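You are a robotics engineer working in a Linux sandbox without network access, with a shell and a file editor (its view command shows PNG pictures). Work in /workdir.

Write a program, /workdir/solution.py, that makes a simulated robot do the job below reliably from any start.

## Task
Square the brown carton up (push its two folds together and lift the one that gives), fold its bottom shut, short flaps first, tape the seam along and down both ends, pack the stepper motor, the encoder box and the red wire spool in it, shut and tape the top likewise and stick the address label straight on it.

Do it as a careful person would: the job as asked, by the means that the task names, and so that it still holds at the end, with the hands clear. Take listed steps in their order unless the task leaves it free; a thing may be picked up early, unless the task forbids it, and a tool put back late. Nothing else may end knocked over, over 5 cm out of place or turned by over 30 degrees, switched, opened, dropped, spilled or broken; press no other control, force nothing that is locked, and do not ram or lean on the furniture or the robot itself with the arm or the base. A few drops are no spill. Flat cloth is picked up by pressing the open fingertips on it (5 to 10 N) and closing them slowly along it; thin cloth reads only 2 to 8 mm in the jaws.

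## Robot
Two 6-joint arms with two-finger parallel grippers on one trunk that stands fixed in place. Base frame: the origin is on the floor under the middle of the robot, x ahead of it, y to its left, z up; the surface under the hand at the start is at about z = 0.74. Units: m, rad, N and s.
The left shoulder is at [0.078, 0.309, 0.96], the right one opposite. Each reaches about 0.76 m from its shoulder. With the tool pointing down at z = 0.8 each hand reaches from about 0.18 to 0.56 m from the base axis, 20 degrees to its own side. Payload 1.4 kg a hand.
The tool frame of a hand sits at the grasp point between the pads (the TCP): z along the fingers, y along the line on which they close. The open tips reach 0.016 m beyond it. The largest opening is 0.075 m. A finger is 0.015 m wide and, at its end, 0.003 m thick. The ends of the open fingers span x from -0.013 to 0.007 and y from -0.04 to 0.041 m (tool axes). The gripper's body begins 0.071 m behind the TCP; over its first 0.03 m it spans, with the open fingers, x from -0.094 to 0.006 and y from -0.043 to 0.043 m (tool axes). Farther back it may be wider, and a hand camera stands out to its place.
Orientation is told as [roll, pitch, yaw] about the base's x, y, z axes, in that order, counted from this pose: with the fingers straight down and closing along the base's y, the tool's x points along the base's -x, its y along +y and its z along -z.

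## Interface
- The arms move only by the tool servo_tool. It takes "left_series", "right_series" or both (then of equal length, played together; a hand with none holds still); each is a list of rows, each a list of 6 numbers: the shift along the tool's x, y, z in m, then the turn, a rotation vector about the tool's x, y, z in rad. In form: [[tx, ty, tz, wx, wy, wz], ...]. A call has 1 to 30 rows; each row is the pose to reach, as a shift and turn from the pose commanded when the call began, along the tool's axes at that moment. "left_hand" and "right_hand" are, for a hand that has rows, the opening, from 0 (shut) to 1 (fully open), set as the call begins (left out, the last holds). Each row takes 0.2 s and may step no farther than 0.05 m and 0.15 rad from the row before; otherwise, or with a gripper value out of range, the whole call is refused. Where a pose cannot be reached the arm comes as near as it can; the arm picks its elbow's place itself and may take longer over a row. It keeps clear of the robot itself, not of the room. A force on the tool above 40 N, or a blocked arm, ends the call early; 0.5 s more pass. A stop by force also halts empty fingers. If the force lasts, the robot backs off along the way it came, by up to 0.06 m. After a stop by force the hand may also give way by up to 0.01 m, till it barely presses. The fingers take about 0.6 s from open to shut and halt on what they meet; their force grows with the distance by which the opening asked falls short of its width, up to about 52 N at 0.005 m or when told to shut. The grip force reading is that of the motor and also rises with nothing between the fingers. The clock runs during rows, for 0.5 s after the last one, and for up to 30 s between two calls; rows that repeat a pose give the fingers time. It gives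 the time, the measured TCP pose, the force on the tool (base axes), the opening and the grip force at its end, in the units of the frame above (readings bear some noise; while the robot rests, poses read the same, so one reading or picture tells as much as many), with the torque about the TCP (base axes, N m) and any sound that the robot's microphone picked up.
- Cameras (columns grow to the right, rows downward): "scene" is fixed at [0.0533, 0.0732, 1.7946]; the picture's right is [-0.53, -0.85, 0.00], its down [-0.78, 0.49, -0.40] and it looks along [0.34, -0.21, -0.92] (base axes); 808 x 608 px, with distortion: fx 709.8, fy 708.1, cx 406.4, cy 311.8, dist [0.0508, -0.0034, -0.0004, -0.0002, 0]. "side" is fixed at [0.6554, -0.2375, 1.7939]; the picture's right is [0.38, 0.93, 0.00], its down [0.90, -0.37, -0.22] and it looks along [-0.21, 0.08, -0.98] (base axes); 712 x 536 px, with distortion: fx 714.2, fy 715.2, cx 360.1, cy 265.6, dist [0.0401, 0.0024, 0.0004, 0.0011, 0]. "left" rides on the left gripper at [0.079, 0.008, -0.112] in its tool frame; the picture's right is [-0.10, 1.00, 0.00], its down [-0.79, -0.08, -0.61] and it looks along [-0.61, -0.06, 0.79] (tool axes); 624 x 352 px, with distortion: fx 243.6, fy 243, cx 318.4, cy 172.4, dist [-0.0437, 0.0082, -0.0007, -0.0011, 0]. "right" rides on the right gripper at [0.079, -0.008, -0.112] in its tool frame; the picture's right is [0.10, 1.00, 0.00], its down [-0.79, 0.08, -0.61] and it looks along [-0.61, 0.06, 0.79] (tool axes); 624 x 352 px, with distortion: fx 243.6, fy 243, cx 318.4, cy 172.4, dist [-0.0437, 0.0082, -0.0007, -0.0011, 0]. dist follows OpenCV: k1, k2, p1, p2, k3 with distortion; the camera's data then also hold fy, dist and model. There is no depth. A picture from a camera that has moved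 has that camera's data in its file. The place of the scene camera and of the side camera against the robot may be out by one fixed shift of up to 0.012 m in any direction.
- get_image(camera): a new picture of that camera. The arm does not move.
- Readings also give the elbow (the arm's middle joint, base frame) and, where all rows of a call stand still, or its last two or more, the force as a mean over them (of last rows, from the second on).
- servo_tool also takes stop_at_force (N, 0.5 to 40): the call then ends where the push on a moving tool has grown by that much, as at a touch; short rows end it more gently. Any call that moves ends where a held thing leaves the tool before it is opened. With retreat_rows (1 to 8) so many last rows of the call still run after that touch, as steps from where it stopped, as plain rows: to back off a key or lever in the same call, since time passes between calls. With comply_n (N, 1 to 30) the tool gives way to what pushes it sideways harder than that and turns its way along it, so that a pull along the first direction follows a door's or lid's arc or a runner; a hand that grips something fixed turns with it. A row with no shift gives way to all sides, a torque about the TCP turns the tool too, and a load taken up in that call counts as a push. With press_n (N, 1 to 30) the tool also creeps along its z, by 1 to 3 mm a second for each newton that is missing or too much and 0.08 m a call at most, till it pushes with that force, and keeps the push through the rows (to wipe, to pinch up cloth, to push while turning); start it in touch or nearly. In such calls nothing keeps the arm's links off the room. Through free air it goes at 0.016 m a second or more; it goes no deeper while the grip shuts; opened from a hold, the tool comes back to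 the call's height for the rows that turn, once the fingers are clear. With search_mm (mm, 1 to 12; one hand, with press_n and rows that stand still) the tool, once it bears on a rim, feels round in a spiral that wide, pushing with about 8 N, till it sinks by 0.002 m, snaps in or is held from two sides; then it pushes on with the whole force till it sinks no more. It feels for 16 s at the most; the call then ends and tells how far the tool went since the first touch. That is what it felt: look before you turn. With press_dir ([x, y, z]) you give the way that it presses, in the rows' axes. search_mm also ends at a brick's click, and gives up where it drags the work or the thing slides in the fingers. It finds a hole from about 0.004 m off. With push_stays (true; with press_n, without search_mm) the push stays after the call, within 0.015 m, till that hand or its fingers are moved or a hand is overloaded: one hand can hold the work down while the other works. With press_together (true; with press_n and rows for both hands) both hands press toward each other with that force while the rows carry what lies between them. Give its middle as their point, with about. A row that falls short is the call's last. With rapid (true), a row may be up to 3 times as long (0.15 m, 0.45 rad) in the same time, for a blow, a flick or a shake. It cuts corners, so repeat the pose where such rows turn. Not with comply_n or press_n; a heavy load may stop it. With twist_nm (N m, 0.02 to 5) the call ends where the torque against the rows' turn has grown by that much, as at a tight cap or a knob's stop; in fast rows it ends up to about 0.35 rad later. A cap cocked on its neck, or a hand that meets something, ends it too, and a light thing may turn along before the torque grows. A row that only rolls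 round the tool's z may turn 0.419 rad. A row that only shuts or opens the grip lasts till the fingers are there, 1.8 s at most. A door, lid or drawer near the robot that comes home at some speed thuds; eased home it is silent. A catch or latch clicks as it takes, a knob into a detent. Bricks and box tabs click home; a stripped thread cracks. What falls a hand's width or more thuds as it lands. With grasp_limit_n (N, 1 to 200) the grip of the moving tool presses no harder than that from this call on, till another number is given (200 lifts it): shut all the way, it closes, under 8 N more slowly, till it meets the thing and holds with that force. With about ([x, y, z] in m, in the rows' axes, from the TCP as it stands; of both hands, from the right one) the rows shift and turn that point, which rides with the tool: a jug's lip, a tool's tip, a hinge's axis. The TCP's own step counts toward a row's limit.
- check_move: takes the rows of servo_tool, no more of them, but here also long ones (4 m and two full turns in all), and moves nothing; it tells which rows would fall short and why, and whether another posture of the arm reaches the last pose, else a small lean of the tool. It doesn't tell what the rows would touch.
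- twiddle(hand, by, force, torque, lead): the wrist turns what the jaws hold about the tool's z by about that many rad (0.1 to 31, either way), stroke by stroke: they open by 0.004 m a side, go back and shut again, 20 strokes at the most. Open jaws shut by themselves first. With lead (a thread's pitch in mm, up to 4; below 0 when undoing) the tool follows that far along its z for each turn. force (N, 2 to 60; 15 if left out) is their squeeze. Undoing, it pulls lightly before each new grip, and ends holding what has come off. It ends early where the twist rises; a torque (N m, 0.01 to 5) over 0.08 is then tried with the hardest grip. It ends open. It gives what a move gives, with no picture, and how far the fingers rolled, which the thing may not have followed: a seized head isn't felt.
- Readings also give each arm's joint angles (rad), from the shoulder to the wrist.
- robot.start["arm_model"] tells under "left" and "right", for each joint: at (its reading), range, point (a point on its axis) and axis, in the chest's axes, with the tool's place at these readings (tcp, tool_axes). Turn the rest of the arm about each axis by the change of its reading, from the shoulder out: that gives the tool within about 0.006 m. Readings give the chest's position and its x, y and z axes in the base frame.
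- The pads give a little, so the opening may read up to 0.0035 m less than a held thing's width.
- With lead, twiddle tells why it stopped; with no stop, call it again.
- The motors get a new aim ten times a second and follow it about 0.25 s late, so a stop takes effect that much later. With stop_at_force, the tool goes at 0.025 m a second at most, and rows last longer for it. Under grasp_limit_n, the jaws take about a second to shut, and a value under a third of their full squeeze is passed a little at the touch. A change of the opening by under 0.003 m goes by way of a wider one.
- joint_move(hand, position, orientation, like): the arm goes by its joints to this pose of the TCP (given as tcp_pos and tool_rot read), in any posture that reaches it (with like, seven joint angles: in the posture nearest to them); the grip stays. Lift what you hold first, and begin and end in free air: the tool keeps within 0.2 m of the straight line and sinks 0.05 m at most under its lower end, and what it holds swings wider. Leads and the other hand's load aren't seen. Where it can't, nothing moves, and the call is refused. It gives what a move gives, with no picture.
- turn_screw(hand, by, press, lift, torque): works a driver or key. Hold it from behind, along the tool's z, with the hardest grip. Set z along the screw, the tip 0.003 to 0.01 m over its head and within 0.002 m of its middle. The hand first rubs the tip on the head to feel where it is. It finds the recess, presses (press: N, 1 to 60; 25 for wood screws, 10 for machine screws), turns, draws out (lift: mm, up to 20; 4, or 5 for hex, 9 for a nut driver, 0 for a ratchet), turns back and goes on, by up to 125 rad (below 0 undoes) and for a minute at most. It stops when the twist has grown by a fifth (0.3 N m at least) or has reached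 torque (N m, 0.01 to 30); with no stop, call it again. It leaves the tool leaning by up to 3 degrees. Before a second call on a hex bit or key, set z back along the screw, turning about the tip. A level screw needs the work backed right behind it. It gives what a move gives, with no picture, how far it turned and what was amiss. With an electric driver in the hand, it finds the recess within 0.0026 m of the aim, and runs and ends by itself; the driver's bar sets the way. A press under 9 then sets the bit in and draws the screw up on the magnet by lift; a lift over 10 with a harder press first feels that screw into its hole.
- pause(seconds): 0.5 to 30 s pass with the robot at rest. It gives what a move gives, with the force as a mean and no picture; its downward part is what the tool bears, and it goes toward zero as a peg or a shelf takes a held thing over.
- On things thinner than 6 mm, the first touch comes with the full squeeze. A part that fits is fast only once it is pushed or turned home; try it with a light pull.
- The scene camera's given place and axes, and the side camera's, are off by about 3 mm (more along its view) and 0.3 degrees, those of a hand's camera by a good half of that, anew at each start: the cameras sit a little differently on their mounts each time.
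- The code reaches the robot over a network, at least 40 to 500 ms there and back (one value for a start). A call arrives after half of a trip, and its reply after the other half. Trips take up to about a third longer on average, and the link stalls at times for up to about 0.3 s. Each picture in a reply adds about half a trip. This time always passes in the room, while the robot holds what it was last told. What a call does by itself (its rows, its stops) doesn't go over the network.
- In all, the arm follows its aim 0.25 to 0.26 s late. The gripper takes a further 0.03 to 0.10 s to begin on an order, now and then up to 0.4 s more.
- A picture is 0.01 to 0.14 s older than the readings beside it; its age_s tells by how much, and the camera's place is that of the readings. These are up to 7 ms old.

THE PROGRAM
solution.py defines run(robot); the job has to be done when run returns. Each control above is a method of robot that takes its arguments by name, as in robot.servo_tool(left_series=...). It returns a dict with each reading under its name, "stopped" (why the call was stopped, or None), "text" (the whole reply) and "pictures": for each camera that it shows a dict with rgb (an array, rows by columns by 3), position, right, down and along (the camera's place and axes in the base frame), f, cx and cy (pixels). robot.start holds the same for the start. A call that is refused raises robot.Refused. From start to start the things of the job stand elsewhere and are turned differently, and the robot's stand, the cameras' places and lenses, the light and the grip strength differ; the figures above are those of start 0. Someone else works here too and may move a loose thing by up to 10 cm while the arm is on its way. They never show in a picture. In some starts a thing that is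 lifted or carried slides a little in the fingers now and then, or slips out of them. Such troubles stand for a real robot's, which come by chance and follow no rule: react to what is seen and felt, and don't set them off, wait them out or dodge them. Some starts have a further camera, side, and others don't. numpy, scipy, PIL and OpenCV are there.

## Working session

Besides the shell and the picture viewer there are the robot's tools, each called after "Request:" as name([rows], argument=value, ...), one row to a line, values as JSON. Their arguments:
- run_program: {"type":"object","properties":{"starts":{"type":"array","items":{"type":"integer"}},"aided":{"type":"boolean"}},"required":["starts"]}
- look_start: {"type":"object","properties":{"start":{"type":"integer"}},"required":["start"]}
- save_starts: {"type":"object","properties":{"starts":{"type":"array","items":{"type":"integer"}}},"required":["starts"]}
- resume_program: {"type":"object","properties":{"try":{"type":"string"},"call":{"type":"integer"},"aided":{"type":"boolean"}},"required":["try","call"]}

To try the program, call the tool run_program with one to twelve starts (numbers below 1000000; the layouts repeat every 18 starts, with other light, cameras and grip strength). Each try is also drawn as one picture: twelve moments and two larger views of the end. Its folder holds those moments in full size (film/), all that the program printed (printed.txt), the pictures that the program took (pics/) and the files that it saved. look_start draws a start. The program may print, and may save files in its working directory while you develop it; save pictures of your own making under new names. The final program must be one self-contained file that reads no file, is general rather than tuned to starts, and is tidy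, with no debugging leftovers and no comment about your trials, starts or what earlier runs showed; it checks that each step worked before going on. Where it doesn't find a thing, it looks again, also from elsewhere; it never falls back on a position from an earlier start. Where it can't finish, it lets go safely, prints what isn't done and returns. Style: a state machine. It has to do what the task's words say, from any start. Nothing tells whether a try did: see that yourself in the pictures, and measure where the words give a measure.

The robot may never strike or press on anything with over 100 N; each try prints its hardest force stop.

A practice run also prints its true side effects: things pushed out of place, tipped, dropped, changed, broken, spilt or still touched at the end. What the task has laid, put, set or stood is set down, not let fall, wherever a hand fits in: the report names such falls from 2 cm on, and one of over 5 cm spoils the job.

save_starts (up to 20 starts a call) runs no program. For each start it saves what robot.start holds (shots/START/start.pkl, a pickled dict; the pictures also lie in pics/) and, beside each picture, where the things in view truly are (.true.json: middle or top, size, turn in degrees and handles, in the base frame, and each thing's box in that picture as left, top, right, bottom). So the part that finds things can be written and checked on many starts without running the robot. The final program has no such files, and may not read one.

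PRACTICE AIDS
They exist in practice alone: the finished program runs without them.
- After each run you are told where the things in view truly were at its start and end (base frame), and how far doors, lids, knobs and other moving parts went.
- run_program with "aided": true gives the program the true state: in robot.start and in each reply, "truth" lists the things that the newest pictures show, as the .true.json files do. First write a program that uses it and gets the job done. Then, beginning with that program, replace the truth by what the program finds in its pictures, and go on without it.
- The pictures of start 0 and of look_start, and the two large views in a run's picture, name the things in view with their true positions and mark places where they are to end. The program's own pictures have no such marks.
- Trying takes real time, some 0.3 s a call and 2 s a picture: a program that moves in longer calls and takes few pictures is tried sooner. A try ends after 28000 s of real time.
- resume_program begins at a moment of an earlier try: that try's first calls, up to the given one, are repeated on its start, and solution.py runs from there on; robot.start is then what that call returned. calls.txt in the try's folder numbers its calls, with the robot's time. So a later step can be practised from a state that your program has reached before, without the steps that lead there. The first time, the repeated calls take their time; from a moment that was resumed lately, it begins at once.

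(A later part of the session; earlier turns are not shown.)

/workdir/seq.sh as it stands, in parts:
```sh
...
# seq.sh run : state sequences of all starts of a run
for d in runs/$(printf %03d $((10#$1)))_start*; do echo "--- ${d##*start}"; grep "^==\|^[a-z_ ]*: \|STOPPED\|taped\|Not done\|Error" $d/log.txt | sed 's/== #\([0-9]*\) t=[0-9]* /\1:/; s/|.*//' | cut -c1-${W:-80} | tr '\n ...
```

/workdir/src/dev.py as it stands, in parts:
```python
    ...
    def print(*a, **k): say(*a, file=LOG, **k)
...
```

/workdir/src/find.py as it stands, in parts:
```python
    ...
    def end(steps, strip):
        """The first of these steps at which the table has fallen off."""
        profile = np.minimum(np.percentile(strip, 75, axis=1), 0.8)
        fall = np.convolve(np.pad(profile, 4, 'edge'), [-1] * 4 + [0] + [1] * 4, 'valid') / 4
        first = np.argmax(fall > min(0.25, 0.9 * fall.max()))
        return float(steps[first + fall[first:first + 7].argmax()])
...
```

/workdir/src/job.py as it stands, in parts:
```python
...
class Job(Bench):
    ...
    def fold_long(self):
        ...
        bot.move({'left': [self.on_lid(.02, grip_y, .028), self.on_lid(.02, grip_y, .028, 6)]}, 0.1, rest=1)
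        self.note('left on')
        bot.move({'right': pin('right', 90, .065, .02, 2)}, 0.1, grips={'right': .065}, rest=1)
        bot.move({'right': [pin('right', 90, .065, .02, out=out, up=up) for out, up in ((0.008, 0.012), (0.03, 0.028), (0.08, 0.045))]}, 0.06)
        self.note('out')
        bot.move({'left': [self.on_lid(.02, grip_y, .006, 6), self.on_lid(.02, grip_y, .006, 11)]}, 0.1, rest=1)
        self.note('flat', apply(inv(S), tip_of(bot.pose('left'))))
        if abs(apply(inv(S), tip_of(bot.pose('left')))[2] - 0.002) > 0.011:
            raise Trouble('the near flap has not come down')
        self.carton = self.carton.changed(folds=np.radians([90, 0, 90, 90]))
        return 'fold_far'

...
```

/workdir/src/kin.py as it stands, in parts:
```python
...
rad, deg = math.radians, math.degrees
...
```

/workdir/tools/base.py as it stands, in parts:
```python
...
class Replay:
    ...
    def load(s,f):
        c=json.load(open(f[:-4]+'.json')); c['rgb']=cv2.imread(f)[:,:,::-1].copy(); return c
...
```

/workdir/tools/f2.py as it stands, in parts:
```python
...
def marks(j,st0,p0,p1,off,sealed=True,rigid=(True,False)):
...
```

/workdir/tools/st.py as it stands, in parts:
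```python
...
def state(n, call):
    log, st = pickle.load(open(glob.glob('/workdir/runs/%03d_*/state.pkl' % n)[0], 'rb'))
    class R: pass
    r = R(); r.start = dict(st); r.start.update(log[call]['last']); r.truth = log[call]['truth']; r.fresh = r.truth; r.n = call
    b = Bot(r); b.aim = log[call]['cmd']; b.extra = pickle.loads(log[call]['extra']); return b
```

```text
truly, at the start (base frame, m): brown carton middle [0.404, -0.212, 0.742], turned -76.0 degrees; stepper motor middle [0.295, -0.048, 0.77], turned -112.0 degrees; brown carton inside top [0.366, -0.222, 0.823], turned -76.0 degrees; encoder box middle [0.304, 0.111, 0.762], turned -91.0 degrees; red wire spool middle [0.437, 0.042, 0.759], turned 90.0 degrees; address label middle [0.542, 0.061, 0.815], turned -74.0 degrees; brown carton left bottom flap middle [0.317, -0.203, 0.748], turned to 0.0 degrees (shut 90.0, open 0.0); brown carton front bottom flap middle [0.321, -0.233, 0.742], turned to 0.0 degrees (shut 90.0, open 0.0); brown carton back bottom flap middle [0.359, -0.388, 0.751], turned to 0.0 degrees (shut 90.0, open 0.0); brown carton left wall middle [0.397, -0.183, 0.748], turned to 2.0 degrees (shut 90.0, open 0.0); brown carton back wall middle [0.443, -0.368, 0.751], turned to 178.0 degrees (shut 90.0, open 0.0); brown carton right bottom flap middle [0.37, -0.417, 0.745], turned to -0.0 degrees (shut 90.0, open 0.0); brown carton right wall middle [0.45, -0.397, 0.745], turned to 2.0 degrees (shut 90.0, open 0.0); brown carton left top flap middle [0.477, -0.163, 0.748], turned to 0.0 degrees (shut 90.0, open 0.0); brown carton front top flap middle [0.488, -0.192, 0.742], turned to 0.0 degrees (shut 90.0, open 0.0); brown carton back top flap middle [0.527, -0.347, 0.751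], turned to 0.0 degrees (shut 90.0, open 0.0)
truly, at the end (base frame, m): brown carton middle [0.495, -0.114, 0.787], turned -56.0 degrees; stepper motor middle [0.39, -0.096, 0.777], turned 23.0 degrees; brown carton inside top [0.427, -0.159, 0.748], turned -56.0 degrees; encoder box middle [0.458, -0.22, 0.77], turned 134.0 degrees; red wire spool middle [0.425, -0.156, 0.764], turned 141.0 degrees; address label middle [0.445, -0.124, 0.835], turned -149.0 degrees; red tape gun middle [0.446, -0.622, 0.769], turned 11.0 degrees; brown carton back wall middle [0.362, -0.21, 0.787], turned to 92.4 degrees (shut 90.0, open 0.0); brown carton back top flap middle [0.396, -0.187, 0.833], turned to 89.9 degrees (shut 90.0, open 0.0); brown carton right top flap middle [0.466, -0.222, 0.829], turned to 90.0 degrees (shut 90.0, open 0.0); brown carton right wall middle [0.49, -0.255, 0.787], turned to 87.6 degrees (shut 90.0, open 0.0); brown carton back bottom flap middle [0.396, -0.187, 0.742], turned to 90.0 degrees (shut 90.0, open 0.0); brown carton front top flap middle [0.461, -0.136, 0.833], turned to 90.2 degrees (shut 90.0, open 0.0); brown carton left top flap middle [0.39, -0.101, 0.829], turned to 90.0 degrees (shut 90.0, open 0.0)
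truly, parts that move: brown carton left bottom flap turns from 90 (shut) to 0 (open) degrees: 0 at the start, 0 to 128.5 on the way, 89.7 at the end; brown carton front bottom flap turns from 90 (shut) to 0 (open) degrees: 0 at the start, -1.6 to 90.3 on the way, 90 at the end; brown carton back bottom flap turns from 90 (shut) to 0 (open) degrees: 0 at the start, -1.5 to 90.3 on the way, 90 at the end; brown carton left wall turns from 90 (shut) to 0 (open) degrees: 2 at the start, 2 to 135 on the way, 87.6 at the end; brown carton back wall turns from 90 (shut) to 0 (open) degrees: 178 at the start, 45 to 178 on the way, 92.4 at the end; brown carton right bottom flap turns from 90 (shut) to 0 (open) degrees: -0 at the start, -0 to 139.6 on the way, 89.7 at the end; brown carton right wall turns from 90 (shut) to 0 (open) degrees: 2 at the start, 2 to 135 on the way, 87.6 at the end; brown carton left top flap turns from 90 (shut) to 0 (open) degrees: 0 at the start, -75.6 to 117.6 on the way, 90 at the end

start 213: the program ran to its end; ended at 1002 s after 462 calls; force stops 0; side effects: none; picture: runs/054_start213/film.png
truly, at the start (base frame, m): brown carton middle [0.423, -0.207, 0.742], turned -78.0 degrees; stepper motor middle [0.668, -0.087, 0.77], turned 89.0 degrees; brown carton inside top [0.384, -0.215, 0.823], turned -78.0 degrees; encoder box middle [0.528, -0.014, 0.762], turned -158.0 degrees; red wire spool middle [0.417, 0.067, 0.759], turned -119.0 degrees; address label middle [0.631, 0.049, 0.815], turned -76.0 degrees; brown carton left bottom flap middle [0.336, -0.194, 0.748], turned to 0.0 degrees (shut 90.0, open 0.0); brown carton front bottom flap middle [0.339, -0.224, 0.742], turned to 0.0 degrees (shut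 90.0, open 0.0); brown carton back bottom flap middle [0.371, -0.381, 0.751], turned to 0.0 degrees (shut 90.0, open 0.0); brown carton left wall middle [0.417, -0.177, 0.748], turned to 2.0 degrees (shut 90.0, open 0.0); brown carton right bottom flap middle [0.381, -0.409, 0.745], turned to -0.0 degrees (shut 90.0, open 0.0); brown carton back wall middle [0.456, -0.363, 0.751], turned to 178.0 degrees (shut 90.0, open 0.0); brown carton right wall middle [0.462, -0.393, 0.745], turned to 2.0 degrees (shut 90.0, open 0.0); brown carton left top flap middle [0.498, -0.16, 0.748], turned to 0.0 degrees (shut 90.0, open 0.0); brown carton front top flap middle [0.508, -0.189, 0.742], turned to 0.0 degrees (shut 90.0, open 0.0); brown carton back top flap middle [0.54, -0.345, 0.751], turned to 0.0 degrees (shut 90.0, open 0.0)
truly, at the end (base frame, m): brown carton middle [0.501, -0.109, 0.787], turned -56.0 degrees; stepper motor middle [0.406, -0.102, 0.777], turned 117.0 degrees; brown carton inside top [0.433, -0.155, 0.748], turned -56.0 degrees; encoder box middle [0.467, -0.212, 0.77], turned 134.0 degrees; red wire spool middle [0.426, -0.15, 0.764], turned -27.0 degrees; address label middle [0.631, 0.049, 0.815], turned -76.0 degrees; brown carton back top flap middle [0.392, -0.183, 0.858], turned to 52.3 degrees (shut 90.0, open 0.0); brown carton back wall middle [0.365, -0.201, 0.787], turned to 90.2 degrees (shut 90.0, open 0.0); brown carton right top flap middle [0.473, -0.214, 0.831], turned to 87.4 degrees (shut 90.0, open 0.0); brown carton right wall middle [0.496, -0.248, 0.787], turned to 89.8 degrees (shut 90.0, open 0.0); brown carton back bottom flap middle [0.399, -0.178, 0.742], turned to 90.0 degrees (shut 90.0, open 0.0); brown carton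 front top flap middle [0.475, -0.126, 0.859], turned to 49.5 degrees (shut 90.0, open 0.0); brown carton left top flap middle [0.393, -0.096, 0.831], turned to 87.2 degrees (shut 90.0, open 0.0)
truly, parts that move: brown carton left bottom flap turns from 90 (shut) to 0 (open) degrees: 0 at the start, 0 to 132.7 on the way, 89.7 at the end; brown carton front bottom flap turns from 90 (shut) to 0 (open) degrees: 0 at the start, -13.2 to 90.3 on the way, 90 at the end; brown carton back bottom flap turns from 90 (shut) to 0 (open) degrees: 0 at the start, -6.6 to 90.3 on the way, 90 at the end; brown carton left wall turns from 90 (shut) to 0 (open) degrees: 2 at the start, 2 to 135 on the way, 89.8 at the end; brown carton right bottom flap turns from 90 (shut) to 0 (open) degrees: -0 at the start, -0 to 139.7 on the way, 89.7 at the end; brown carton back wall turns from 90 (shut) to 0 (open) degrees: 178 at the start, 45 to 178 on the way, 90.2 at the end; brown carton right wall turns from 90 (shut) to 0 (open) degrees: 2 at the start, 2 to 135 on the way, 89.8 at the end; brown carton left top flap turns from 90 (shut) to 0 (open) degrees: 0 at the start, -73.4 to 110.1 on the way, 87.2 at the end

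start 206: the program ran to its end; ended at 651 s after 302 calls; force stops 0; side effects: none; picture: runs/054_start206/film.png
truly, at the start (base frame, m): brown carton middle [0.511, -0.137, 0.742], turned -70.0 degrees; stepper motor middle [0.525, 0.07, 0.77], turned 166.0 degrees; brown carton inside top [0.474, -0.15, 0.823], turned -70.0 degrees; encoder box middle [0.482, 0.178, 0.762], turned -6.0 degrees; red wire spool middle [0.599, 0.172, 0.759], turned -170.0 degrees; address label middle [0.703, 0.131, 0.815], turned -113.0 degrees; brown carton left bottom flap middle [0.424, -0.136, 0.748], turned to 0.0 degrees (shut 90.0, open 0.0); brown carton front bottom flap middle [0.43, -0.166, 0.742], turned to 0.0 degrees (shut 90.0, open 0.0); brown carton left wall middle [0.501, -0.108, 0.748], turned to 2.0 degrees (shut 90.0, open 0.0); brown carton left top flap middle [0.579, -0.08, 0.748], turned to 0.0 degrees (shut 90.0, open 0.0); brown carton back bottom flap middle [0.484, -0.316, 0.751], turned to 0.0 degrees (shut 90.0, open 0.0); brown carton front top flap middle [0.593, -0.107, 0.742], turned to 0.0 degrees (shut 90.0, open 0.0); brown carton right bottom flap middle [0.498, -0.343, 0.745], turned to -0.0 degrees (shut 90.0, open 0.0); brown carton back wall middle [0.566, -0.287, 0.751], turned to 178.0 degrees (shut 90.0, open 0.0); brown carton right wall middle [0.576, -0.316, 0.745], turned to 2.0 degrees (shut 90.0, open 0.0); brown carton back top flap middle [0.647, -0.258, 0.751], turned to 0.0 degrees (shut 90.0, open 0.0)
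truly, at the end (base frame, m): brown carton middle [0.358, -0.153, 0.862], turned -90.0 degrees; stepper motor middle [0.406, 0.175, 0.77], turned -91.0 degrees; brown carton inside top [0.439, -0.153, 0.904], turned -90.0 degrees; encoder box middle [0.482, 0.178, 0.762], turned -6.0 degrees; red wire spool middle [0.599, 0.172, 0.759], turned -170.0 degrees; address label middle [0.703, 0.131, 0.815], turned -113.0 degrees; brown carton right wall middle [0.44, -0.268, 0.864], turned to 87.5 degrees (shut 90.0, open 0.0); brown carton right bottom flap middle [0.44, -0.228, 0.911], turned to 83.8 degrees (shut 90.0, open 0.0); brown carton front bottom flap middle [0.352, -0.153, 0.948], turned to -6.0 degrees (shut 90.0, open 0.0); brown carton right top flap middle [0.442, -0.268, 0.782], turned to 0.7 degrees (shut 90.0, open 0.0); brown carton front top flap middle [0.361, -0.153, 0.776], turned to 0.7 degrees (shut 90.0, open 0.0); red tape gun middle [0.594, -0.511, 0.769], turned 10.0 degrees; brown carton back bottom flap middle [0.52, -0.16, 0.953], turned to -1.4 degrees (shut 90.0, open 0.0); brown carton back wall middle [0.522, -0.16, 0.866], turned to 92.5 degrees (shut 90.0, open 0.0)
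truly, parts that move: brown carton left bottom flap turns from 90 (shut) to 0 (open) degrees: 0 at the start, 0 to 134.2 on the way, 78.4 at the end; brown carton front bottom flap turns from 90 (shut) to 0 (open) degrees: 0 at the start, -19.7 to 0.4 on the way, -6 at the end; brown carton left wall turns from 90 (shut) to 0 (open) degrees: 2 at the start, 2 to 135 on the way, 87.5 at the end; brown carton left top flap turns from 90 (shut) to 0 (open) degrees: 0 at the start, 0 to 1.5 on the way, 0.1 at the end; brown carton back bottom flap turns from 90 (shut) to 0 (open) degrees: 0 at the start, -10.7 to 0.1 on the way, -1.4 at the end; brown carton front top flap turns from 90 (shut) to 0 (open) degrees: 0 at the start, -3.7 to 2.2 on the way, 0.7 at the end; brown carton right bottom flap turns from 90 (shut) to 0 (open) degrees: -0 at the start, -0.1 to 142.8 on the way, 83.8 at the end; brown carton back wall turns from 90 (shut) to 0 (open) degrees: 178 at the start, 45 to 178 on the way, 92.5 at the end

start 202: the program ran to its end; ended at 1280 s after 616 calls; force stops 0; side effects: none; picture: runs/054_start202/film.png
truly, at the start (base frame, m): brown carton middle [0.503, -0.122, 0.742], turned -71.0 degrees; stepper motor middle [0.682, -0.048, 0.77], turned -71.0 degrees; brown carton inside top [0.466, -0.136, 0.823], turned -71.0 degrees; encoder box middle [0.506, 0.149, 0.762], turned 149.0 degrees; red wire spool middle [0.405, 0.048, 0.759], turned 105.0 degrees; address label middle [0.664, 0.167, 0.815], turned -70.0 degrees; brown carton left bottom flap middle [0.416, -0.121, 0.748], turned to 0.0 degrees (shut 90.0, open 0.0); brown carton front bottom flap middle [0.422, -0.151, 0.742], turned to 0.0 degrees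 (shut 90.0, open 0.0); brown carton left wall middle [0.493, -0.094, 0.748], turned to 2.0 degrees (shut 90.0, open 0.0); brown carton back bottom flap middle [0.475, -0.302, 0.751], turned to 0.0 degrees (shut 90.0, open 0.0); brown carton right bottom flap middle [0.489, -0.329, 0.745], turned to -0.0 degrees (shut 90.0, open 0.0); brown carton back wall middle [0.557, -0.273, 0.751], turned to 178.0 degrees (shut 90.0, open 0.0); brown carton left top flap middle [0.571, -0.067, 0.748], turned to 0.0 degrees (shut 90.0, open 0.0); brown carton front top flap middle [0.585, -0.094, 0.742], turned to 0.0 degrees (shut 90.0, open 0.0); brown carton right wall middle [0.567, -0.302, 0.745], turned to 2.0 degrees (shut 90.0, open 0.0); brown carton back top flap middle [0.638, -0.245, 0.751], turned to 0.0 degrees (shut 90.0, open 0.0)
truly, at the end (base frame, m): brown carton middle [0.518, -0.131, 0.787], turned -84.0 degrees; stepper motor middle [0.43, -0.067, 0.777], turned -4.0 degrees; brown carton inside top [0.437, -0.14, 0.748], turned -84.0 degrees; encoder box middle [0.435, -0.209, 0.77], turned 106.0 degrees; red wire spool middle [0.437, -0.132, 0.764], turned -127.0 degrees; address label middle [0.664, 0.167, 0.815], turned -70.0 degrees; brown carton right top flap middle [0.444, -0.215, 0.844], turned to 68.5 degrees (shut 90.0, open 0.0); brown carton right wall middle [0.449, -0.253, 0.787], turned to 88.5 degrees (shut 90.0, open 0.0); brown carton back top flap middle [0.35, -0.153, 0.873], turned to -9.0 degrees (shut 90.0, open 0.0); red tape gun middle [0.554, -0.512, 0.769], turned 28.0 degrees; brown carton back wall middle [0.356, -0.152, 0.787], turned to 91.5 degrees (shut 90.0, open 0.0); brown carton right bottom flap middle [0.444,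 -0.213, 0.745], turned to 89.7 degrees (shut 90.0, open 0.0); brown carton back bottom flap middle [0.397, -0.148, 0.742], turned to 90.0 degrees (shut 90.0, open 0.0)
truly, parts that move: brown carton left bottom flap turns from 90 (shut) to 0 (open) degrees: 0 at the start, 0 to 136 on the way, 89.7 at the end; brown carton front bottom flap turns from 90 (shut) to 0 (open) degrees: 0 at the start, -14.6 to 90.3 on the way, 90 at the end; brown carton left wall turns from 90 (shut) to 0 (open) degrees: 2 at the start, 2 to 135 on the way, 88.5 at the end; brown carton back bottom flap turns from 90 (shut) to 0 (open) degrees: 0 at the start, -6.8 to 90.3 on the way, 90 at the end; brown carton right bottom flap turns from 90 (shut) to 0 (open) degrees: -0 at the start, -0 to 141.7 on the way, 89.7 at the end; brown carton back wall turns from 90 (shut) to 0 (open) degrees: 178 at the start, 45 to 178 on the way, 91.5 at the end; brown carton left top flap turns from 90 (shut) to 0 (open) degrees: 0 at the start, -73.6 to 108.8 on the way, 63.2 at the end; brown carton front top flap turns from 90 (shut) to 0 (open) degrees: 0 at the start, -11.2 to 2.2 on the way, -1.4 at the end

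start 204: the program ran to its end; ended at 1431 s after 617 calls; force stops 0; side effects: none; picture: runs/054_start204/film.png
truly, at the start (base frame, m): brown carton middle [0.468, -0.158, 0.742], turned -98.0 degrees; stepper motor middle [0.332, 0.115, 0.77], turned 41.0 degrees; brown carton inside top [0.429, -0.152, 0.823], turned -98.0 degrees; encoder box middle [0.535, 0.058, 0.762], turned -140.0 degrees; red wire spool middle [0.627, -0.021, 0.759], turned -4.0 degrees; address label middle [0.625, 0.092, 0.815], turned -88.0 degrees; brown carton back bottom flap middle [0.361, -0.304, 0.751], turned to 0.0 degrees (shut 90.0, open 0.0); brown carton front bottom flap middle [0.382, -0.146, 0.742], turned to 0.0 degrees (shut 90.0, open 0.0); brown carton left bottom flap middle [0.39, -0.117, 0.748], turned to 0.0 degrees (shut 90.0, open 0.0); brown carton back wall middle [0.446, -0.316, 0.751], turned to 178.0 degrees (shut 90.0, open 0.0); brown carton left wall middle [0.472, -0.128, 0.748], turned to 2.0 degrees (shut 90.0, open 0.0); brown carton back top flap middle [0.532, -0.328, 0.751], turned to 0.0 degrees (shut 90.0, open 0.0); brown carton front top flap middle [0.554, -0.169, 0.742], turned to 0.0 degrees (shut 90.0, open 0.0); brown carton left top flap middle [0.554, -0.139, 0.748], turned to 0.0 degrees (shut 90.0, open 0.0); red tape gun middle [0.494, -0.561, 0.769], turned 10.0 degrees
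truly, at the end (base frame, m): brown carton middle [0.495, -0.102, 0.787], turned -54.0 degrees; stepper motor middle [0.39, -0.089, 0.777], turned 117.0 degrees; brown carton inside top [0.429, -0.15, 0.748], turned -54.0 degrees; encoder box middle [0.454, -0.211, 0.77], turned 135.0 degrees; red wire spool middle [0.426, -0.136, 0.765], turned -19.0 degrees; address label middle [0.441, -0.108, 0.835], turned -144.0 degrees; red tape gun middle [0.499, -0.568, 0.769], turned 21.0 degrees; brown carton back wall middle [0.365, -0.201, 0.787], turned to 91.2 degrees (shut 90.0, open 0.0); brown carton back top flap middle [0.398, -0.177, 0.833], turned to 90.0 degrees (shut 90.0, open 0.0); brown carton right top flap middle [0.471, -0.209, 0.829], turned to 90.0 degrees (shut 90.0, open 0.0); brown carton right wall middle [0.496, -0.242, 0.787], turned to 88.8 degrees (shut 90.0, open 0.0); brown carton back bottom flap middle [0.398, -0.177, 0.742], turned to 90.0 degrees (shut 90.0, open 0.0)
truly, parts that move: brown carton back bottom flap turns from 90 (shut) to 0 (open) degrees: 0 at the start, -3.2 to 90.3 on the way, 90 at the end; brown carton front bottom flap turns from 90 (shut) to 0 (open) degrees: 0 at the start, -15.3 to 90.3 on the way, 90 at the end; brown carton left bottom flap turns from 90 (shut) to 0 (open) degrees: 0 at the start, 0 to 137.5 on the way, 89.7 at the end; brown carton back wall turns from 90 (shut) to 0 (open) degrees: 178 at the start, 45 to 178 on the way, 91.2 at the end; brown carton left wall turns from 90 (shut) to 0 (open) degrees: 2 at the start, 2 to 135 on the way, 88.8 at the end; brown carton back top flap turns from 90 (shut) to 0 (open) degrees: 0 at the start, -22 to 90.3 on the way, 90 at the end; brown carton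 front top flap turns from 90 (shut) to 0 (open) degrees: 0 at the start, -10.7 to 90.3 on the way, 90.2 at the end; brown carton left top flap turns from 90 (shut) to 0 (open) degrees: 0 at the start, -74.4 to 116.8 on the way, 90 at the end

start 207: the program ran to its end; ended at 1107 s after 523 calls; force stops 0; side effects: none; picture: runs/054_start207/film.png
truly, at the start (base frame, m): brown carton middle [0.445, -0.132, 0.742], turned -93.0 degrees; stepper motor middle [0.292, 0.22, 0.77], turned 103.0 degrees; brown carton inside top [0.405, -0.13, 0.823], turned -93.0 degrees; encoder box middle [0.417, 0.087, 0.762], turned -56.0 degrees; red wire spool middle [0.306, 0.139, 0.759], turned -20.0 degrees; address label middle [0.563, 0.11, 0.815], turned -90.0 degrees; brown carton front bottom flap middle [0.358, -0.128, 0.742], turned to 0.0 degrees (shut 90.0, open 0.0); brown carton left bottom flap middle [0.364, -0.098, 0.748], turned to 0.0 degrees (shut 90.0, open 0.0); brown carton back bottom flap middle [0.351, -0.288, 0.751], turned to 0.0 degrees (shut 90.0, open 0.0); brown carton left wall middle [0.446, -0.102, 0.748], turned to 2.0 degrees (shut 90.0, open 0.0); brown carton right bottom flap middle [0.353, -0.318, 0.745], turned to -0.0 degrees (shut 90.0, open 0.0); brown carton back wall middle [0.437, -0.292, 0.751], turned to 178.0 degrees (shut 90.0, open 0.0); brown carton right wall middle [0.436, -0.322, 0.745], turned to 2.0 degrees (shut 90.0, open 0.0); label feeder middle [0.599, 0.111, 0.777], turned -90.0 degrees; brown carton left top flap middle [0.528, -0.106, 0.748], turned to 0.0 degrees (shut 90.0, open 0.0); brown carton front top flap middle [0.531, -0.136, 0.742], turned to 0.0 degrees (shut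 90.0, open 0.0)
truly, at the end (base frame, m): brown carton middle [0.504, -0.112, 0.787], turned -55.0 degrees; stepper motor middle [0.39, -0.097, 0.777], turned 115.0 degrees; brown carton inside top [0.437, -0.159, 0.748], turned -55.0 degrees; encoder box middle [0.468, -0.216, 0.77], turned -44.0 degrees; red wire spool middle [0.431, -0.15, 0.764], turned -72.0 degrees; address label middle [0.454, -0.111, 0.835], turned -145.0 degrees; red tape gun middle [0.451, -0.517, 0.769], turned 17.0 degrees; brown carton back wall middle [0.37, -0.206, 0.787], turned to 90.2 degrees (shut 90.0, open 0.0); brown carton back top flap middle [0.403, -0.183, 0.833], turned to 90.0 degrees (shut 90.0, open 0.0); brown carton right top flap middle [0.478, -0.217, 0.829], turned to 89.9 degrees (shut 90.0, open 0.0); brown carton right wall middle [0.501, -0.25, 0.787], turned to 89.8 degrees (shut 90.0, open 0.0); brown carton back bottom flap middle [0.403, -0.183, 0.742], turned to 90.0 degrees (shut 90.0, open 0.0); brown carton front top flap middle [0.47, -0.135, 0.833], turned to 90.2 degrees (shut 90.0, open 0.0); brown carton left top flap middle [0.396, -0.101, 0.829], turned to 89.9 degrees (shut 90.0, open 0.0)
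truly, parts that move: brown carton front bottom flap turns from 90 (shut) to 0 (open) degrees: 0 at the start, -0.1 to 90.3 on the way, 90 at the end; brown carton left bottom flap turns from 90 (shut) to 0 (open) degrees: 0 at the start, 0 to 129.1 on the way, 89.7 at the end; brown carton back bottom flap turns from 90 (shut) to 0 (open) degrees: 0 at the start, -2.2 to 90.3 on the way, 90 at the end; brown carton left wall turns from 90 (shut) to 0 (open) degrees: 2 at the start, 2 to 135 on the way, 89.8 at the end; brown carton right bottom flap turns from 90 (shut) to 0 (open) degrees: -0 at the start, -0 to 139.7 on the way, 89.7 at the end; brown carton back wall turns from 90 (shut) to 0 (open) degrees: 178 at the start, 45 to 178 on the way, 90.2 at the end; brown carton right wall turns from 90 (shut) to 0 (open) degrees: 2 at the start, 2 to 135 on the way, 89.8 at the end; brown carton left top flap turns from 90 (shut) to 0 (open) degrees: 0 at the start, -72 to 117.7 on the way, 89.9 at the end

start 210: the program ran to its end; ended at 1316 s after 581 calls; force stops 1, the hardest at 40 N; side effects: none; picture: runs/054_start210/film.png
truly, at the start (base frame, m): brown carton middle [0.402, -0.271, 0.742], turned -92.0 degrees; stepper motor middle [0.625, -0.116, 0.77], turned -54.0 degrees; brown carton inside top [0.363, -0.269, 0.823], turned -92.0 degrees; encoder box middle [0.34, 0.026, 0.762], turned -14.0 degrees; red wire spool middle [0.429, -0.054, 0.759], turned 79.0 degrees; address label middle [0.569, 0.0, 0.815], turned -69.0 degrees; brown carton front bottom flap middle [0.316, -0.268, 0.742], turned to 0.0 degrees (shut 90.0, open 0.0); brown carton left bottom flap middle [0.321, -0.238, 0.748], turned to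 0.0 degrees (shut 90.0, open 0.0); brown carton back bottom flap middle [0.311, -0.428, 0.751], turned to 0.0 degrees (shut 90.0, open 0.0); brown carton left wall middle [0.403, -0.241, 0.748], turned to 2.0 degrees (shut 90.0, open 0.0); brown carton right bottom flap middle [0.314, -0.458, 0.745], turned to -0.0 degrees (shut 90.0, open 0.0); brown carton back wall middle [0.397, -0.431, 0.751], turned to 178.0 degrees (shut 90.0, open 0.0); brown carton right wall middle [0.396, -0.461, 0.745], turned to 2.0 degrees (shut 90.0, open 0.0); brown carton left top flap middle [0.486, -0.243, 0.748], turned to 0.0 degrees (shut 90.0, open 0.0); brown carton front top flap middle [0.489, -0.273, 0.742], turned to 0.0 degrees (shut 90.0, open 0.0); brown carton back top flap middle [0.484, -0.433, 0.751], turned to 0.0 degrees (shut 90.0, open 0.0)
truly, at the end (base frame, m): brown carton middle [0.51, -0.15, 0.787], turned -89.0 degrees; stepper motor middle [0.429, -0.072, 0.777], turned -47.0 degrees; brown carton inside top [0.428, -0.151, 0.748], turned -89.0 degrees; encoder box middle [0.425, -0.215, 0.77], turned -79.0 degrees; red wire spool middle [0.428, -0.142, 0.764], turned -113.0 degrees; address label middle [0.569, 0.0, 0.815], turned -69.0 degrees; brown carton right top flap middle [0.429, -0.225, 0.844], turned to 68.0 degrees (shut 90.0, open 0.0); brown carton right wall middle [0.429, -0.263, 0.787], turned to 89.7 degrees (shut 90.0, open 0.0); brown carton back top flap middle [0.341, -0.153, 0.873], turned to -8.0 degrees (shut 90.0, open 0.0); red tape gun middle [0.496, -0.67, 0.769], turned 16.0 degrees; brown carton right bottom flap middle [0.429, -0.222, 0.745], turned to 89.7 degrees (shut 90.0, open 0.0); brown carton back wall middle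 [0.346, -0.153, 0.787], turned to 90.3 degrees (shut 90.0, open 0.0); brown carton front top flap middle [0.511, -0.15, 0.874], turned to -1.3 degrees (shut 90.0, open 0.0); brown carton back bottom flap middle [0.387, -0.152, 0.742], turned to 90.0 degrees (shut 90.0, open 0.0)
truly, parts that move: brown carton front bottom flap turns from 90 (shut) to 0 (open) degrees: 0 at the start, -13.2 to 90.3 on the way, 90 at the end; brown carton left bottom flap turns from 90 (shut) to 0 (open) degrees: 0 at the start, 0 to 135.4 on the way, 89.7 at the end; brown carton back bottom flap turns from 90 (shut) to 0 (open) degrees: 0 at the start, -5.6 to 90.3 on the way, 90 at the end; brown carton left wall turns from 90 (shut) to 0 (open) degrees: 2 at the start, 2 to 135 on the way, 89.7 at the end; brown carton right bottom flap turns from 90 (shut) to 0 (open) degrees: -0 at the start, -0.1 to 139.7 on the way, 89.7 at the end; brown carton back wall turns from 90 (shut) to 0 (open) degrees: 178 at the start, 45 to 178 on the way, 90.3 at the end; brown carton right wall turns from 90 (shut) to 0 (open) degrees: 2 at the start, 2 to 135 on the way, 89.7 at the end; brown carton left top flap turns from 90 (shut) to 0 (open) degrees: 0 at the start, -77.4 to 107.4 on the way, 62.2 at the end

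start 214: the program ran to its end; ended at 1622 s after 688 calls; force stops 0; side effects: none; picture: runs/054_start214/film.png
truly, at the start (base frame, m): brown carton middle [0.563, -0.174, 0.742], turned -110.0 degrees; stepper motor middle [0.453, 0.028, 0.77], turned 120.0 degrees; brown carton inside top [0.526, -0.161, 0.823], turned -110.0 degrees; encoder box middle [0.33, -0.117, 0.762], turned -124.0 degrees; red wire spool middle [0.346, 0.133, 0.759], turned 93.0 degrees; address label middle [0.58, 0.056, 0.815], turned -61.0 degrees; brown carton back bottom flap middle [0.428, -0.295, 0.751], turned to 0.0 degrees (shut 90.0, open 0.0); brown carton front bottom flap middle [0.482, -0.145, 0.742], turned to 0.0 degrees (shut 90.0, open 0.0); brown carton left bottom flap middle [0.496, -0.118, 0.748], turned to 0.0 degrees (shut 90.0, open 0.0); brown carton right bottom flap middle [0.422, -0.325, 0.745], turned to -0.0 degrees (shut 90.0, open 0.0); label feeder middle [0.611, 0.073, 0.777], turned -61.0 degrees; brown carton back wall middle [0.509, -0.324, 0.751], turned to 178.0 degrees (shut 90.0, open 0.0); brown carton left wall middle [0.574, -0.146, 0.748], turned to 2.0 degrees (shut 90.0, open 0.0); brown carton back top flap middle [0.591, -0.354, 0.751], turned to 0.0 degrees (shut 90.0, open 0.0); brown carton left top flap middle [0.651, -0.174, 0.748], turned to 0.0 degrees (shut 90.0, open 0.0); brown carton front top flap middle [0.645, -0.203, 0.742], turned to 0.0 degrees (shut 90.0, open 0.0)
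truly, at the end (base frame, m): brown carton middle [0.489, -0.207, 0.787], turned -70.0 degrees; stepper motor middle [0.387, -0.163, 0.777], turned -170.0 degrees; brown carton inside top [0.411, -0.235, 0.748], turned -70.0 degrees; encoder box middle [0.424, -0.304, 0.77], turned 120.0 degrees; red wire spool middle [0.407, -0.229, 0.764], turned 115.0 degrees; address label middle [0.365, -0.228, 0.835], turned -160.0 degrees; brown carton right top flap middle [0.435, -0.303, 0.829], turned to 89.9 degrees (shut 90.0, open 0.0); brown carton back top flap middle [0.373, -0.25, 0.833], turned to 90.0 degrees (shut 90.0, open 0.0); brown carton right wall middle [0.449, -0.341, 0.787], turned to 89.4 degrees (shut 90.0, open 0.0); brown carton back wall middle [0.335, -0.264, 0.787], turned to 90.6 degrees (shut 90.0, open 0.0); red tape gun middle [0.499, -0.568, 0.769], turned 18.0 degrees; brown carton front top flap middle [0.45, -0.221, 0.833], turned to 90.2 degrees (shut 90.0, open 0.0); brown carton back bottom flap middle [0.373, -0.25, 0.742], turned to 90.0 degrees (shut 90.0, open 0.0); brown carton left top flap middle [0.388, -0.168, 0.829], turned to 89.9 degrees (shut 90.0, open 0.0); brown carton front bottom flap middle [0.45, -0.221, 0.742], turned to 90.0 degrees (shut 90.0, open 0.0); brown carton left bottom flap middle [0.388, -0.168, 0.745], turned to 89.7 degrees (shut 90.0, open 0.0)
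truly, parts that move: brown carton back bottom flap turns from 90 (shut) to 0 (open) degrees: 0 at the start, -7.7 to 90.3 on the way, 90 at the end; brown carton front bottom flap turns from 90 (shut) to 0 (open) degrees: 0 at the start, -15.7 to 90.3 on the way, 90 at the end; brown carton left bottom flap turns from 90 (shut) to 0 (open) degrees: 0 at the start, 0 to 140.2 on the way, 89.7 at the end; brown carton right bottom flap turns from 90 (shut) to 0 (open) degrees: -0 at the start, -0 to 140.7 on the way, 89.7 at the end; brown carton back wall turns from 90 (shut) to 0 (open) degrees: 178 at the start, 45 to 178 on the way, 90.6 at the end; brown carton left wall turns from 90 (shut) to 0 (open) degrees: 2 at the start, 2 to 135 on the way, 89.3 at the end; brown carton back top flap turns from 90 (shut) to 0 (open) degrees: 0 at the start, 0 to 90.3 on the way, 90 at the end; brown carton left top flap turns from 90 (shut) to 0 (open) degrees: 0 at the start, -77.3 to 117.9 on the way, 89.9 at the end

start 216: the program ran to its end; ended at 1317 s after 576 calls; force stops 0; side effects: none; picture: runs/054_start216/film.png
truly, at the start (base frame, m): brown carton middle [0.403, -0.182, 0.742], turned -102.0 degrees; stepper motor middle [0.262, 0.188, 0.77], turned -16.0 degrees; brown carton inside top [0.364, -0.174, 0.823], turned -102.0 degrees; encoder box middle [0.319, 0.038, 0.762], turned -28.0 degrees; red wire spool middle [0.429, 0.018, 0.759], turned 152.0 degrees; address label middle [0.541, 0.103, 0.815], turned -97.0 degrees; brown carton left bottom flap middle [0.328, -0.136, 0.748], turned to 0.0 degrees (shut 90.0, open 0.0); brown carton front bottom flap middle [0.318, -0.164, 0.742], turned to 0.0 degrees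 (shut 90.0, open 0.0); brown carton left wall middle [0.409, -0.152, 0.748], turned to 2.0 degrees (shut 90.0, open 0.0); brown carton back bottom flap middle [0.286, -0.321, 0.751], turned to 0.0 degrees (shut 90.0, open 0.0); brown carton back wall middle [0.371, -0.338, 0.751], turned to 178.0 degrees (shut 90.0, open 0.0); brown carton right bottom flap middle [0.284, -0.351, 0.745], turned to -0.0 degrees (shut 90.0, open 0.0); brown carton left top flap middle [0.49, -0.169, 0.748], turned to 0.0 degrees (shut 90.0, open 0.0); brown carton front top flap middle [0.487, -0.199, 0.742], turned to 0.0 degrees (shut 90.0, open 0.0); brown carton right wall middle [0.365, -0.368, 0.745], turned to 2.0 degrees (shut 90.0, open 0.0); brown carton back top flap middle [0.455, -0.356, 0.751], turned to 0.0 degrees (shut 90.0, open 0.0)
truly, at the end (base frame, m): brown carton middle [0.505, -0.11, 0.787], turned -57.0 degrees; address label middle [0.457, -0.115, 0.835], turned -148.0 degrees; red tape gun middle [0.574, -0.498, 0.789], turned 150.0 degrees; brown carton back wall middle [0.371, -0.204, 0.787], turned to 92.4 degrees (shut 90.0, open 0.0); brown carton back top flap middle [0.405, -0.182, 0.833], turned to 89.9 degrees (shut 90.0, open 0.0); brown carton right top flap middle [0.475, -0.217, 0.829], turned to 90.0 degrees (shut 90.0, open 0.0); brown carton right wall middle [0.498, -0.251, 0.787], turned to 87.6 degrees (shut 90.0, open 0.0); brown carton right bottom flap middle [0.475, -0.217, 0.745], turned to 89.7 degrees (shut 90.0, open 0.0); brown carton back bottom flap middle [0.405, -0.182, 0.742], turned to 90.0 degrees (shut 90.0, open 0.0); brown carton front top flap middle [0.471, -0.132, 0.833], turned to 90.2 degrees (shut 90.0, open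 0.0)
truly, parts that move: brown carton left bottom flap turns from 90 (shut) to 0 (open) degrees: 0 at the start, 0 to 133.9 on the way, 89.7 at the end; brown carton front bottom flap turns from 90 (shut) to 0 (open) degrees: 0 at the start, -15.2 to 90.3 on the way, 90 at the end; brown carton left wall turns from 90 (shut) to 0 (open) degrees: 2 at the start, 2 to 135 on the way, 87.6 at the end; brown carton back bottom flap turns from 90 (shut) to 0 (open) degrees: 0 at the start, -7.2 to 90.3 on the way, 90 at the end; brown carton back wall turns from 90 (shut) to 0 (open) degrees: 178 at the start, 45 to 178 on the way, 92.4 at the end; brown carton right bottom flap turns from 90 (shut) to 0 (open) degrees: -0 at the start, -0 to 136.6 on the way, 89.7 at the end; brown carton left top flap turns from 90 (shut) to 0 (open) degrees: 0 at the start, -69.7 to 114.8 on the way, 90 at the end; brown carton front top flap turns from 90 (shut) to 0 (open) degrees: 0 at the start, -8.4 to 90.3 on the way, 90.2 at the end
```

```bash
cd /workdir && for s in 200 203 209 212 213 206 202 204 207 210 214 216; do echo "$s: $(grep -v "^#\|^==\|^real\|^fla\|^tap:" runs/054_start$s/log.txt | sed 's/a finger has missed the rim/RIM/; s/the near flap has not come down/DOWN/; s/fold_long: //' | cut -c1-50 | tr '\n' ';' | cut -c1-330)"; done; grep -h " pinned " runs/054_start20[26]/log.txt | cut -c1-190 | head -12
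```

```text
200: make_room: the red wire spool is no longer where i;Not done: the step "fold short", and all that foll;
203: DOWN;RIM;RIM;DOWN;pack: the stepper motor is no longer where it was ;pack: a move ended early: stopped in row 9 (right ;Not done: the step "fold short", and all that foll;TOO MUCH TROUBLE;
209: make_room: the red wire spool was not gripped;pack: the stepper motor is no longer where it was ;
212: 
213: fold_far: the near flap is not held flat;return_gun: a move ended early: stopped in row 25 ;take_gun: the tape gun is not to be seen;take_gun: the tape gun is not to be seen;take_gun: the tape gun is not to be seen;take_gun: the tape gun is not to be seen;take_gun: the tape gun is not to be seen;TOO MUCH TROUBLE;
206: square_up: a move ended early: stopped in row 6 (r;Not done: the step "fold short", and all that foll;
202: Not done: the step "fold short", and all that foll;
204: 
207: DOWN;pack: the stepper motor is no longer where it was ;
210: make_room: the red wire spool was not gripped;fold_far: the near flap is not held flat;Not done: the step "fold short", and all that foll;
214: pack: the stepper motor is no longer where it was ;
216: return_gun: a move ended early: stopped in row 15 ;tidy: the tape gun is not to be seen;tidy: the tape gun is not to be seen;tidy: the tape gun is not to be seen;tidy: the tape gun is not to be seen;tidy: the tape gun is not to be seen;tidy: the tape gun is not to be seen;TOO MUCH TROUBLE;
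#277 pinned -5,3,-6 -1,-1,-3 |l 460,-68,899 lag -32,30,-72 F -1,1,12 |r 366,-237,912 lag -20,-10,-30 F 0,1,10 |C348,-153,866 y-90 t90 fb:-2 lb:118 rb:115 rw:87 
```

```bash
cd /workdir
for s in 200 202 203 206 210 212 213 204 209; do echo "-- $s"; grep -A3 " half " runs/054_start$s/log.txt | grep "half\|fit" | sed 's/ |l.*|r[^|]*//; s/brown carton //; s/err [^ ]* //' | cut -c1-130 | sed -n '1,4p;$p' ; done
```

```text
-- 200
#144 half 0.017 0.017|C356,-162,866 y-88 t90 lb:44 rb:41 rw:92 
#150 fit carton share 0.82 [2 0 1 3 0]C351,-162,866 y-88 t90 lb:68 rb:75 rw:91 
#174 half 0.001 0.002|=
#180 fit carton share 0.82 [-2  0 -2  1  0]C342,-159,866 y-89 t90 lb:73 rb:78 rw:87 
#276 fit carton share 0.83 [-1 -1  0  0  0]C335,-158,866 y-91 t90 lb:79 rb:84 rw:87 
-- 202
#122 half 0.014 0.015|C356,-156,866 y-87 t90 lb:48 rb:40 rw:88 
#128 fit carton share 0.86 [-1  0 -1 70  0]C351,-156,866 y-87 t90 lb:68 rb:74 rw:88 
#145 half 0.003 0.001|=
#151 fit carton share 0.88 [-2 70 -2 -1  0]C344,-152,866 y-88 t90 lb:73 rb:79 rw:87 
#604 fit carton share 0.86 [ 2 70  0  1 -9]C513,-151,787 y-90 t90 bb:90 bt:-8 lb:89 lt:63 rb:89 rt:68 rw:88 
-- 203
#92 half 0.014 0.016|C345,-157,866 y-87 t90 lb:44 rb:44 rw:88 
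#98 fit carton share 0.88 [-1  1  0  1  0]C341,-157,866 y-87 t90 lb:69 rb:74 rw:88 
#128 half 0.002 0.002|=
#134 fit carton share 0.86 [ 2 70 -2 70  0]C351,-159,866 y-90 t90 lb:74 rb:78 rw:92 
#640 fit carton share 0.88 [  1  70  -1   1 -10]C516,-149,787 y-89 t90 bb:90 bt:-9 lb:89 lt:63 rb:89 rt:68 rw:89 
-- 206
#153 half 0.016 0.017|C377,-150,866 y-89 t90 lb:44 rb:38 rw:87 
#159 fit carton share 0.85 [-2 70 -1  1  0]C373,-150,866 y-89 t90 lb:67 rb:75 rw:87 
#179 half 0.003 0.002|=
#185 fit carton share 0.89 [-2  0 -3 -1  0]C365,-149,866 y-91 t90 lb:72 rb:79 rw:87 
#287 fit carton share 0.86 [ 2 70 -2 -1  0]C371,-157,866 y-90 t90 fb:-6 lb:79 rb:84 rw:91 
-- 210
#169 half 0.015 0.017|C356,-147,866 y-89 t90 lb:43 rb:41 rw:87 
#175 fit carton share 0.83 [-2  1  1  1  0]C353,-148,866 y-89 t90 lb:69 rb:73 rw:87 
#195 half 0.003 0.002|=
#201 fit carton share 0.85 [-2 70 -1  1  0]C345,-143,866 y-91 t90 lb:74 rb:78 rw:87 
#559 fit carton share 0.85 [ 1 70  0  1 -8]C509,-150,787 y-90 t90 bb:90 bt:-7 lb:89 lt:62 rb:89 rt:68 rw:89 
-- 212
#132 half 0.014 0.020|C359,-150,866 y-92 t90 lb:42 rb:41 rw:84 
#138 fit carton share 0.85 [-2 70 -2 70  0]C359,-154,866 y-92 t90 lb:68 rb:74 rw:87 
#341 half 0.011 0.009|C515,-157,787 y-92 t90 bb:90 lb:89 lt:43 rb:89 rt:45 rw:87 
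#347 fit carton share 0.90 [ 3 70  1 70  0]C515,-157,787 y-92 t90 bb:90 lb:89 lt:55 rb:89 rt:61 rw:87 
#347 fit carton share 0.90 [ 3 70  1 70  0]C515,-157,787 y-92 t90 bb:90 lb:89 lt:55 rb:89 rt:61 rw:87 
-- 213
#104 half 0.014 0.020|C353,-150,866 y-87 t90 bt:5 lb:42 rb:41 rw:84 
#110 fit carton share 0.82 [-2 70 -1  1  0]C354,-155,866 y-88 t90 lb:68 rb:73 rw:87 
#130 half 0.003 0.004|=
#136 fit carton share 0.86 [-2 70 -2 70  0]C344,-150,866 y-90 t90 fb:-2 lb:73 rb:78 rw:87 
#383 fit carton share 0.91 [ 0 70  2 70  0]C514,-152,787 y-90 t90 bb:90 lb:89 lt:54 rb:89 rt:61 rw:89 
-- 204
#95 half 0.018 0.015|C352,-157,866 y-88 t90 lb:43 rb:42 rw:91 
#101 fit carton share 0.84 [ 1 70 -1  0  0]C347,-154,866 y-88 t90 lb:68 rb:73 rw:90 
#121 half 0.002 0.002|=
#127 fit carton share 0.85 [-2 70 -2  0  0]C336,-149,866 y-90 t90 lb:74 rb:77 rw:87 
#467 fit carton share 0.86 [ 1 70 -1 70 -8]C506,-135,787 y-88 t90 bb:90 bt:-7 lb:89 lt:59 rb:89 rt:64 rw:88 
-- 209
#164 half 0.013 0.016|C305,-154,866 y-88 t90 bt:4 lb:46 rb:45 rw:87 
#170 fit carton share 0.82 [-2  0 -1 70  0]C302,-154,866 y-88 t90 lb:69 rb:76 rw:87 
#190 half 0.002 0.002|=
#196 fit carton share 0.76 [-2 70 -2 70 -2]C294,-149,866 y-90 t90 lb:74 rb:80 rw:87 
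#400 fit carton share 0.83 [ 3 70  1 70  1]C461,-153,787 y-89 t90 bb:90 lb:89 lt:55 rb:89 rt:62 rw:88 
```

```bash
cd /workdir && cat > tools/lean.py <<'E'
import pickle,glob,sys
for run in sys.argv[1:]:
  for d in sorted(glob.glob('/workdir/runs/%s_start*'%run)):
    st=pickle.load(open(d+'/state.pkl','rb')); marks=[(n,t) for n,t,_ in st['saves']]; row=''; last=(0,0); seen=False
    for (n0,tag),(n1,_) in zip(marks,marks[1:]):
        seen|=tag=='flare'
        if seen and tag in('fold_long','spread'): break
        v=[[st['log'][n]['truth'].get(k+' top flap',{}).get('now',0) for k in('front','back')] for n in range(n0+1,n1+1) if n in st['log']]
        if not v: continue
        mx=[max(x[i] for x in v) for i in(0,1)]; end=v[-1]
        if max(mx[i]-last[i] for i in(0,1))>3 or max(abs(end[i]-last[i]) for i in(0,1))>1.2: row+=' %s#%d max%d,%d end%.1f,%.1f;'%(tag,n0,*mx,*end)
        last=end
    print(d.split('/')[-1][:3],d.split('start')[-1],row[:420])
E
python3 tools/lean.py 054; grep -h "FAULT\|leaned" runs/054_start21[23]/log.txt | sed 's/ |l.*|r[^|]*//' | cut -c1-150; grep " half " runs/054_start203/log.txt | sed 's/ |l.*|r[^|]*//' | cut -c1-130 | sed -n 3,5p
```

```text
054 200  fold_short#136 max2,1 end1.8,1.0; spread#150 max1,1 end0.1,1.3;
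054 202  stand_up#108 max0,1 end0.2,1.4; fold_short#118 max2,1 end2.0,1.4; spread#128 max2,1 end0.4,1.3; fold_long#272 max1,5 end-0.1,2.8; fold_far#286 max1,2 end0.8,1.2;
054 203  stand_up#78 max0,1 end0.1,1.5; fold_short#88 max1,1 end1.5,1.5; fold_long#199 max11,18 end1.1,5.6; fold_long#231 max1,8 end-0.7,7.5;
054 204  fold_short#87 max1,0 end1.7,0.6; fold_long#186 max1,4 end-0.7,2.5; pack#368 max0,1 end0.9,-1.3; pack#411 max0,-1 end-0.6,-1.3;
054 206  fold_short#139 max0,0 end-0.9,0.1; fold_short#145 max1,0 end1.8,0.6; spread#159 max1,1 end-0.1,1.4; spread#211 max0,1 end-1.3,1.2; spread#287 max0,1 end0.7,1.0;
054 207  stand_up#109 max0,1 end0.2,1.3; fold_short#125 max1,1 end1.7,1.2; fold_long#139 max1,5 end-1.2,1.5; fold_long#156 max0,1 end0.4,0.5;
054 209  fold_short#160 max1,4 end1.5,2.8; spread#170 max1,1 end0.8,1.4; fold_long#196 max0,4 end-0.1,2.5; fold_far#208 max1,2 end1.4,0.9;
054 210  fold_short#165 max1,1 end1.4,1.3; fold_long#227 max1,5 end-2.7,5.4; fold_far#241 max0,5 end-0.9,0.7; fold_long#248 max0,0 end0.9,0.7; tape#305 max1,1 end0.9,1.2;
054 212  fold_long#138 max2,5 end-0.7,3.7; fold_far#152 max1,3 end1.0,1.2; fold_short#318 max0,6 end0.8,1.3;
054 213  fold_short#100 max1,5 end1.1,5.2; spread#110 max1,1 end0.4,1.3; fold_long#136 max0,4 end-4.6,4.4; fold_far#150 max-1,3 end-1.1,1.7; fold_long#157 max0,1 end0.2,0.8; fold_short#355 max5,1 end1.3,1.0;
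054 214  fold_short#154 max1,0 end1.6,0.4; spread#164 max1,1 end0.3,1.4; fold_long#311 max1,5 end-0.7,3.1; fold_far#325 max0,3 end0.6,2.2;
054 216  fold_short#117 max1,1 end1.5,1.0; fold_long#157 max1,5 end-0.8,3.3; fold_far#171 max1,3 end0.8,1.6; pack#319 max1,1 end-0.8,1.0;
#322 FAULT lean |l 369,-140,893 lag 12,5,-3 F -3,2,0 |C529,-157,787 y-88 t90 bb:90 bt:6 lb:89 lt:-37 rb:89 rt:-41 rw:87 
#323 leaned |l 323,-136,942 lag -1,1,2 F -2,3,-1 |C529,-157,787 y-88 t90 bb:90 lb:89 lt:-37 rb:89 rt:-41 rw:87 
#358 FAULT lean |r 492,-190,893 lag -11,4,-4 F 4,-1,0 |C485,-155,787 y-93 t90 bb:90 fb:90 ft:5 lt:-31 rb:89 rt:-41 rw:89 
#359 leaned |r 538,-183,942 lag 2,-1,2 F 1,0,-1 |C485,-155,787 y-93 t90 fb:90 lb:89 lt:-31 rb:89 rt:-41 rw:89 
#492 half 0.048 0.057|C533,-150,787 y-86 t90 bb:90 bt:6 fb:90 lb:89 lt:2 
#527 half 0.010 0.007|C519,-148,787 y-88 t90 bb:90 bt:-7 lb:89 lt:45 rb:89 rt:47 rw:89 
#560 half 0.002 0.003|=
```

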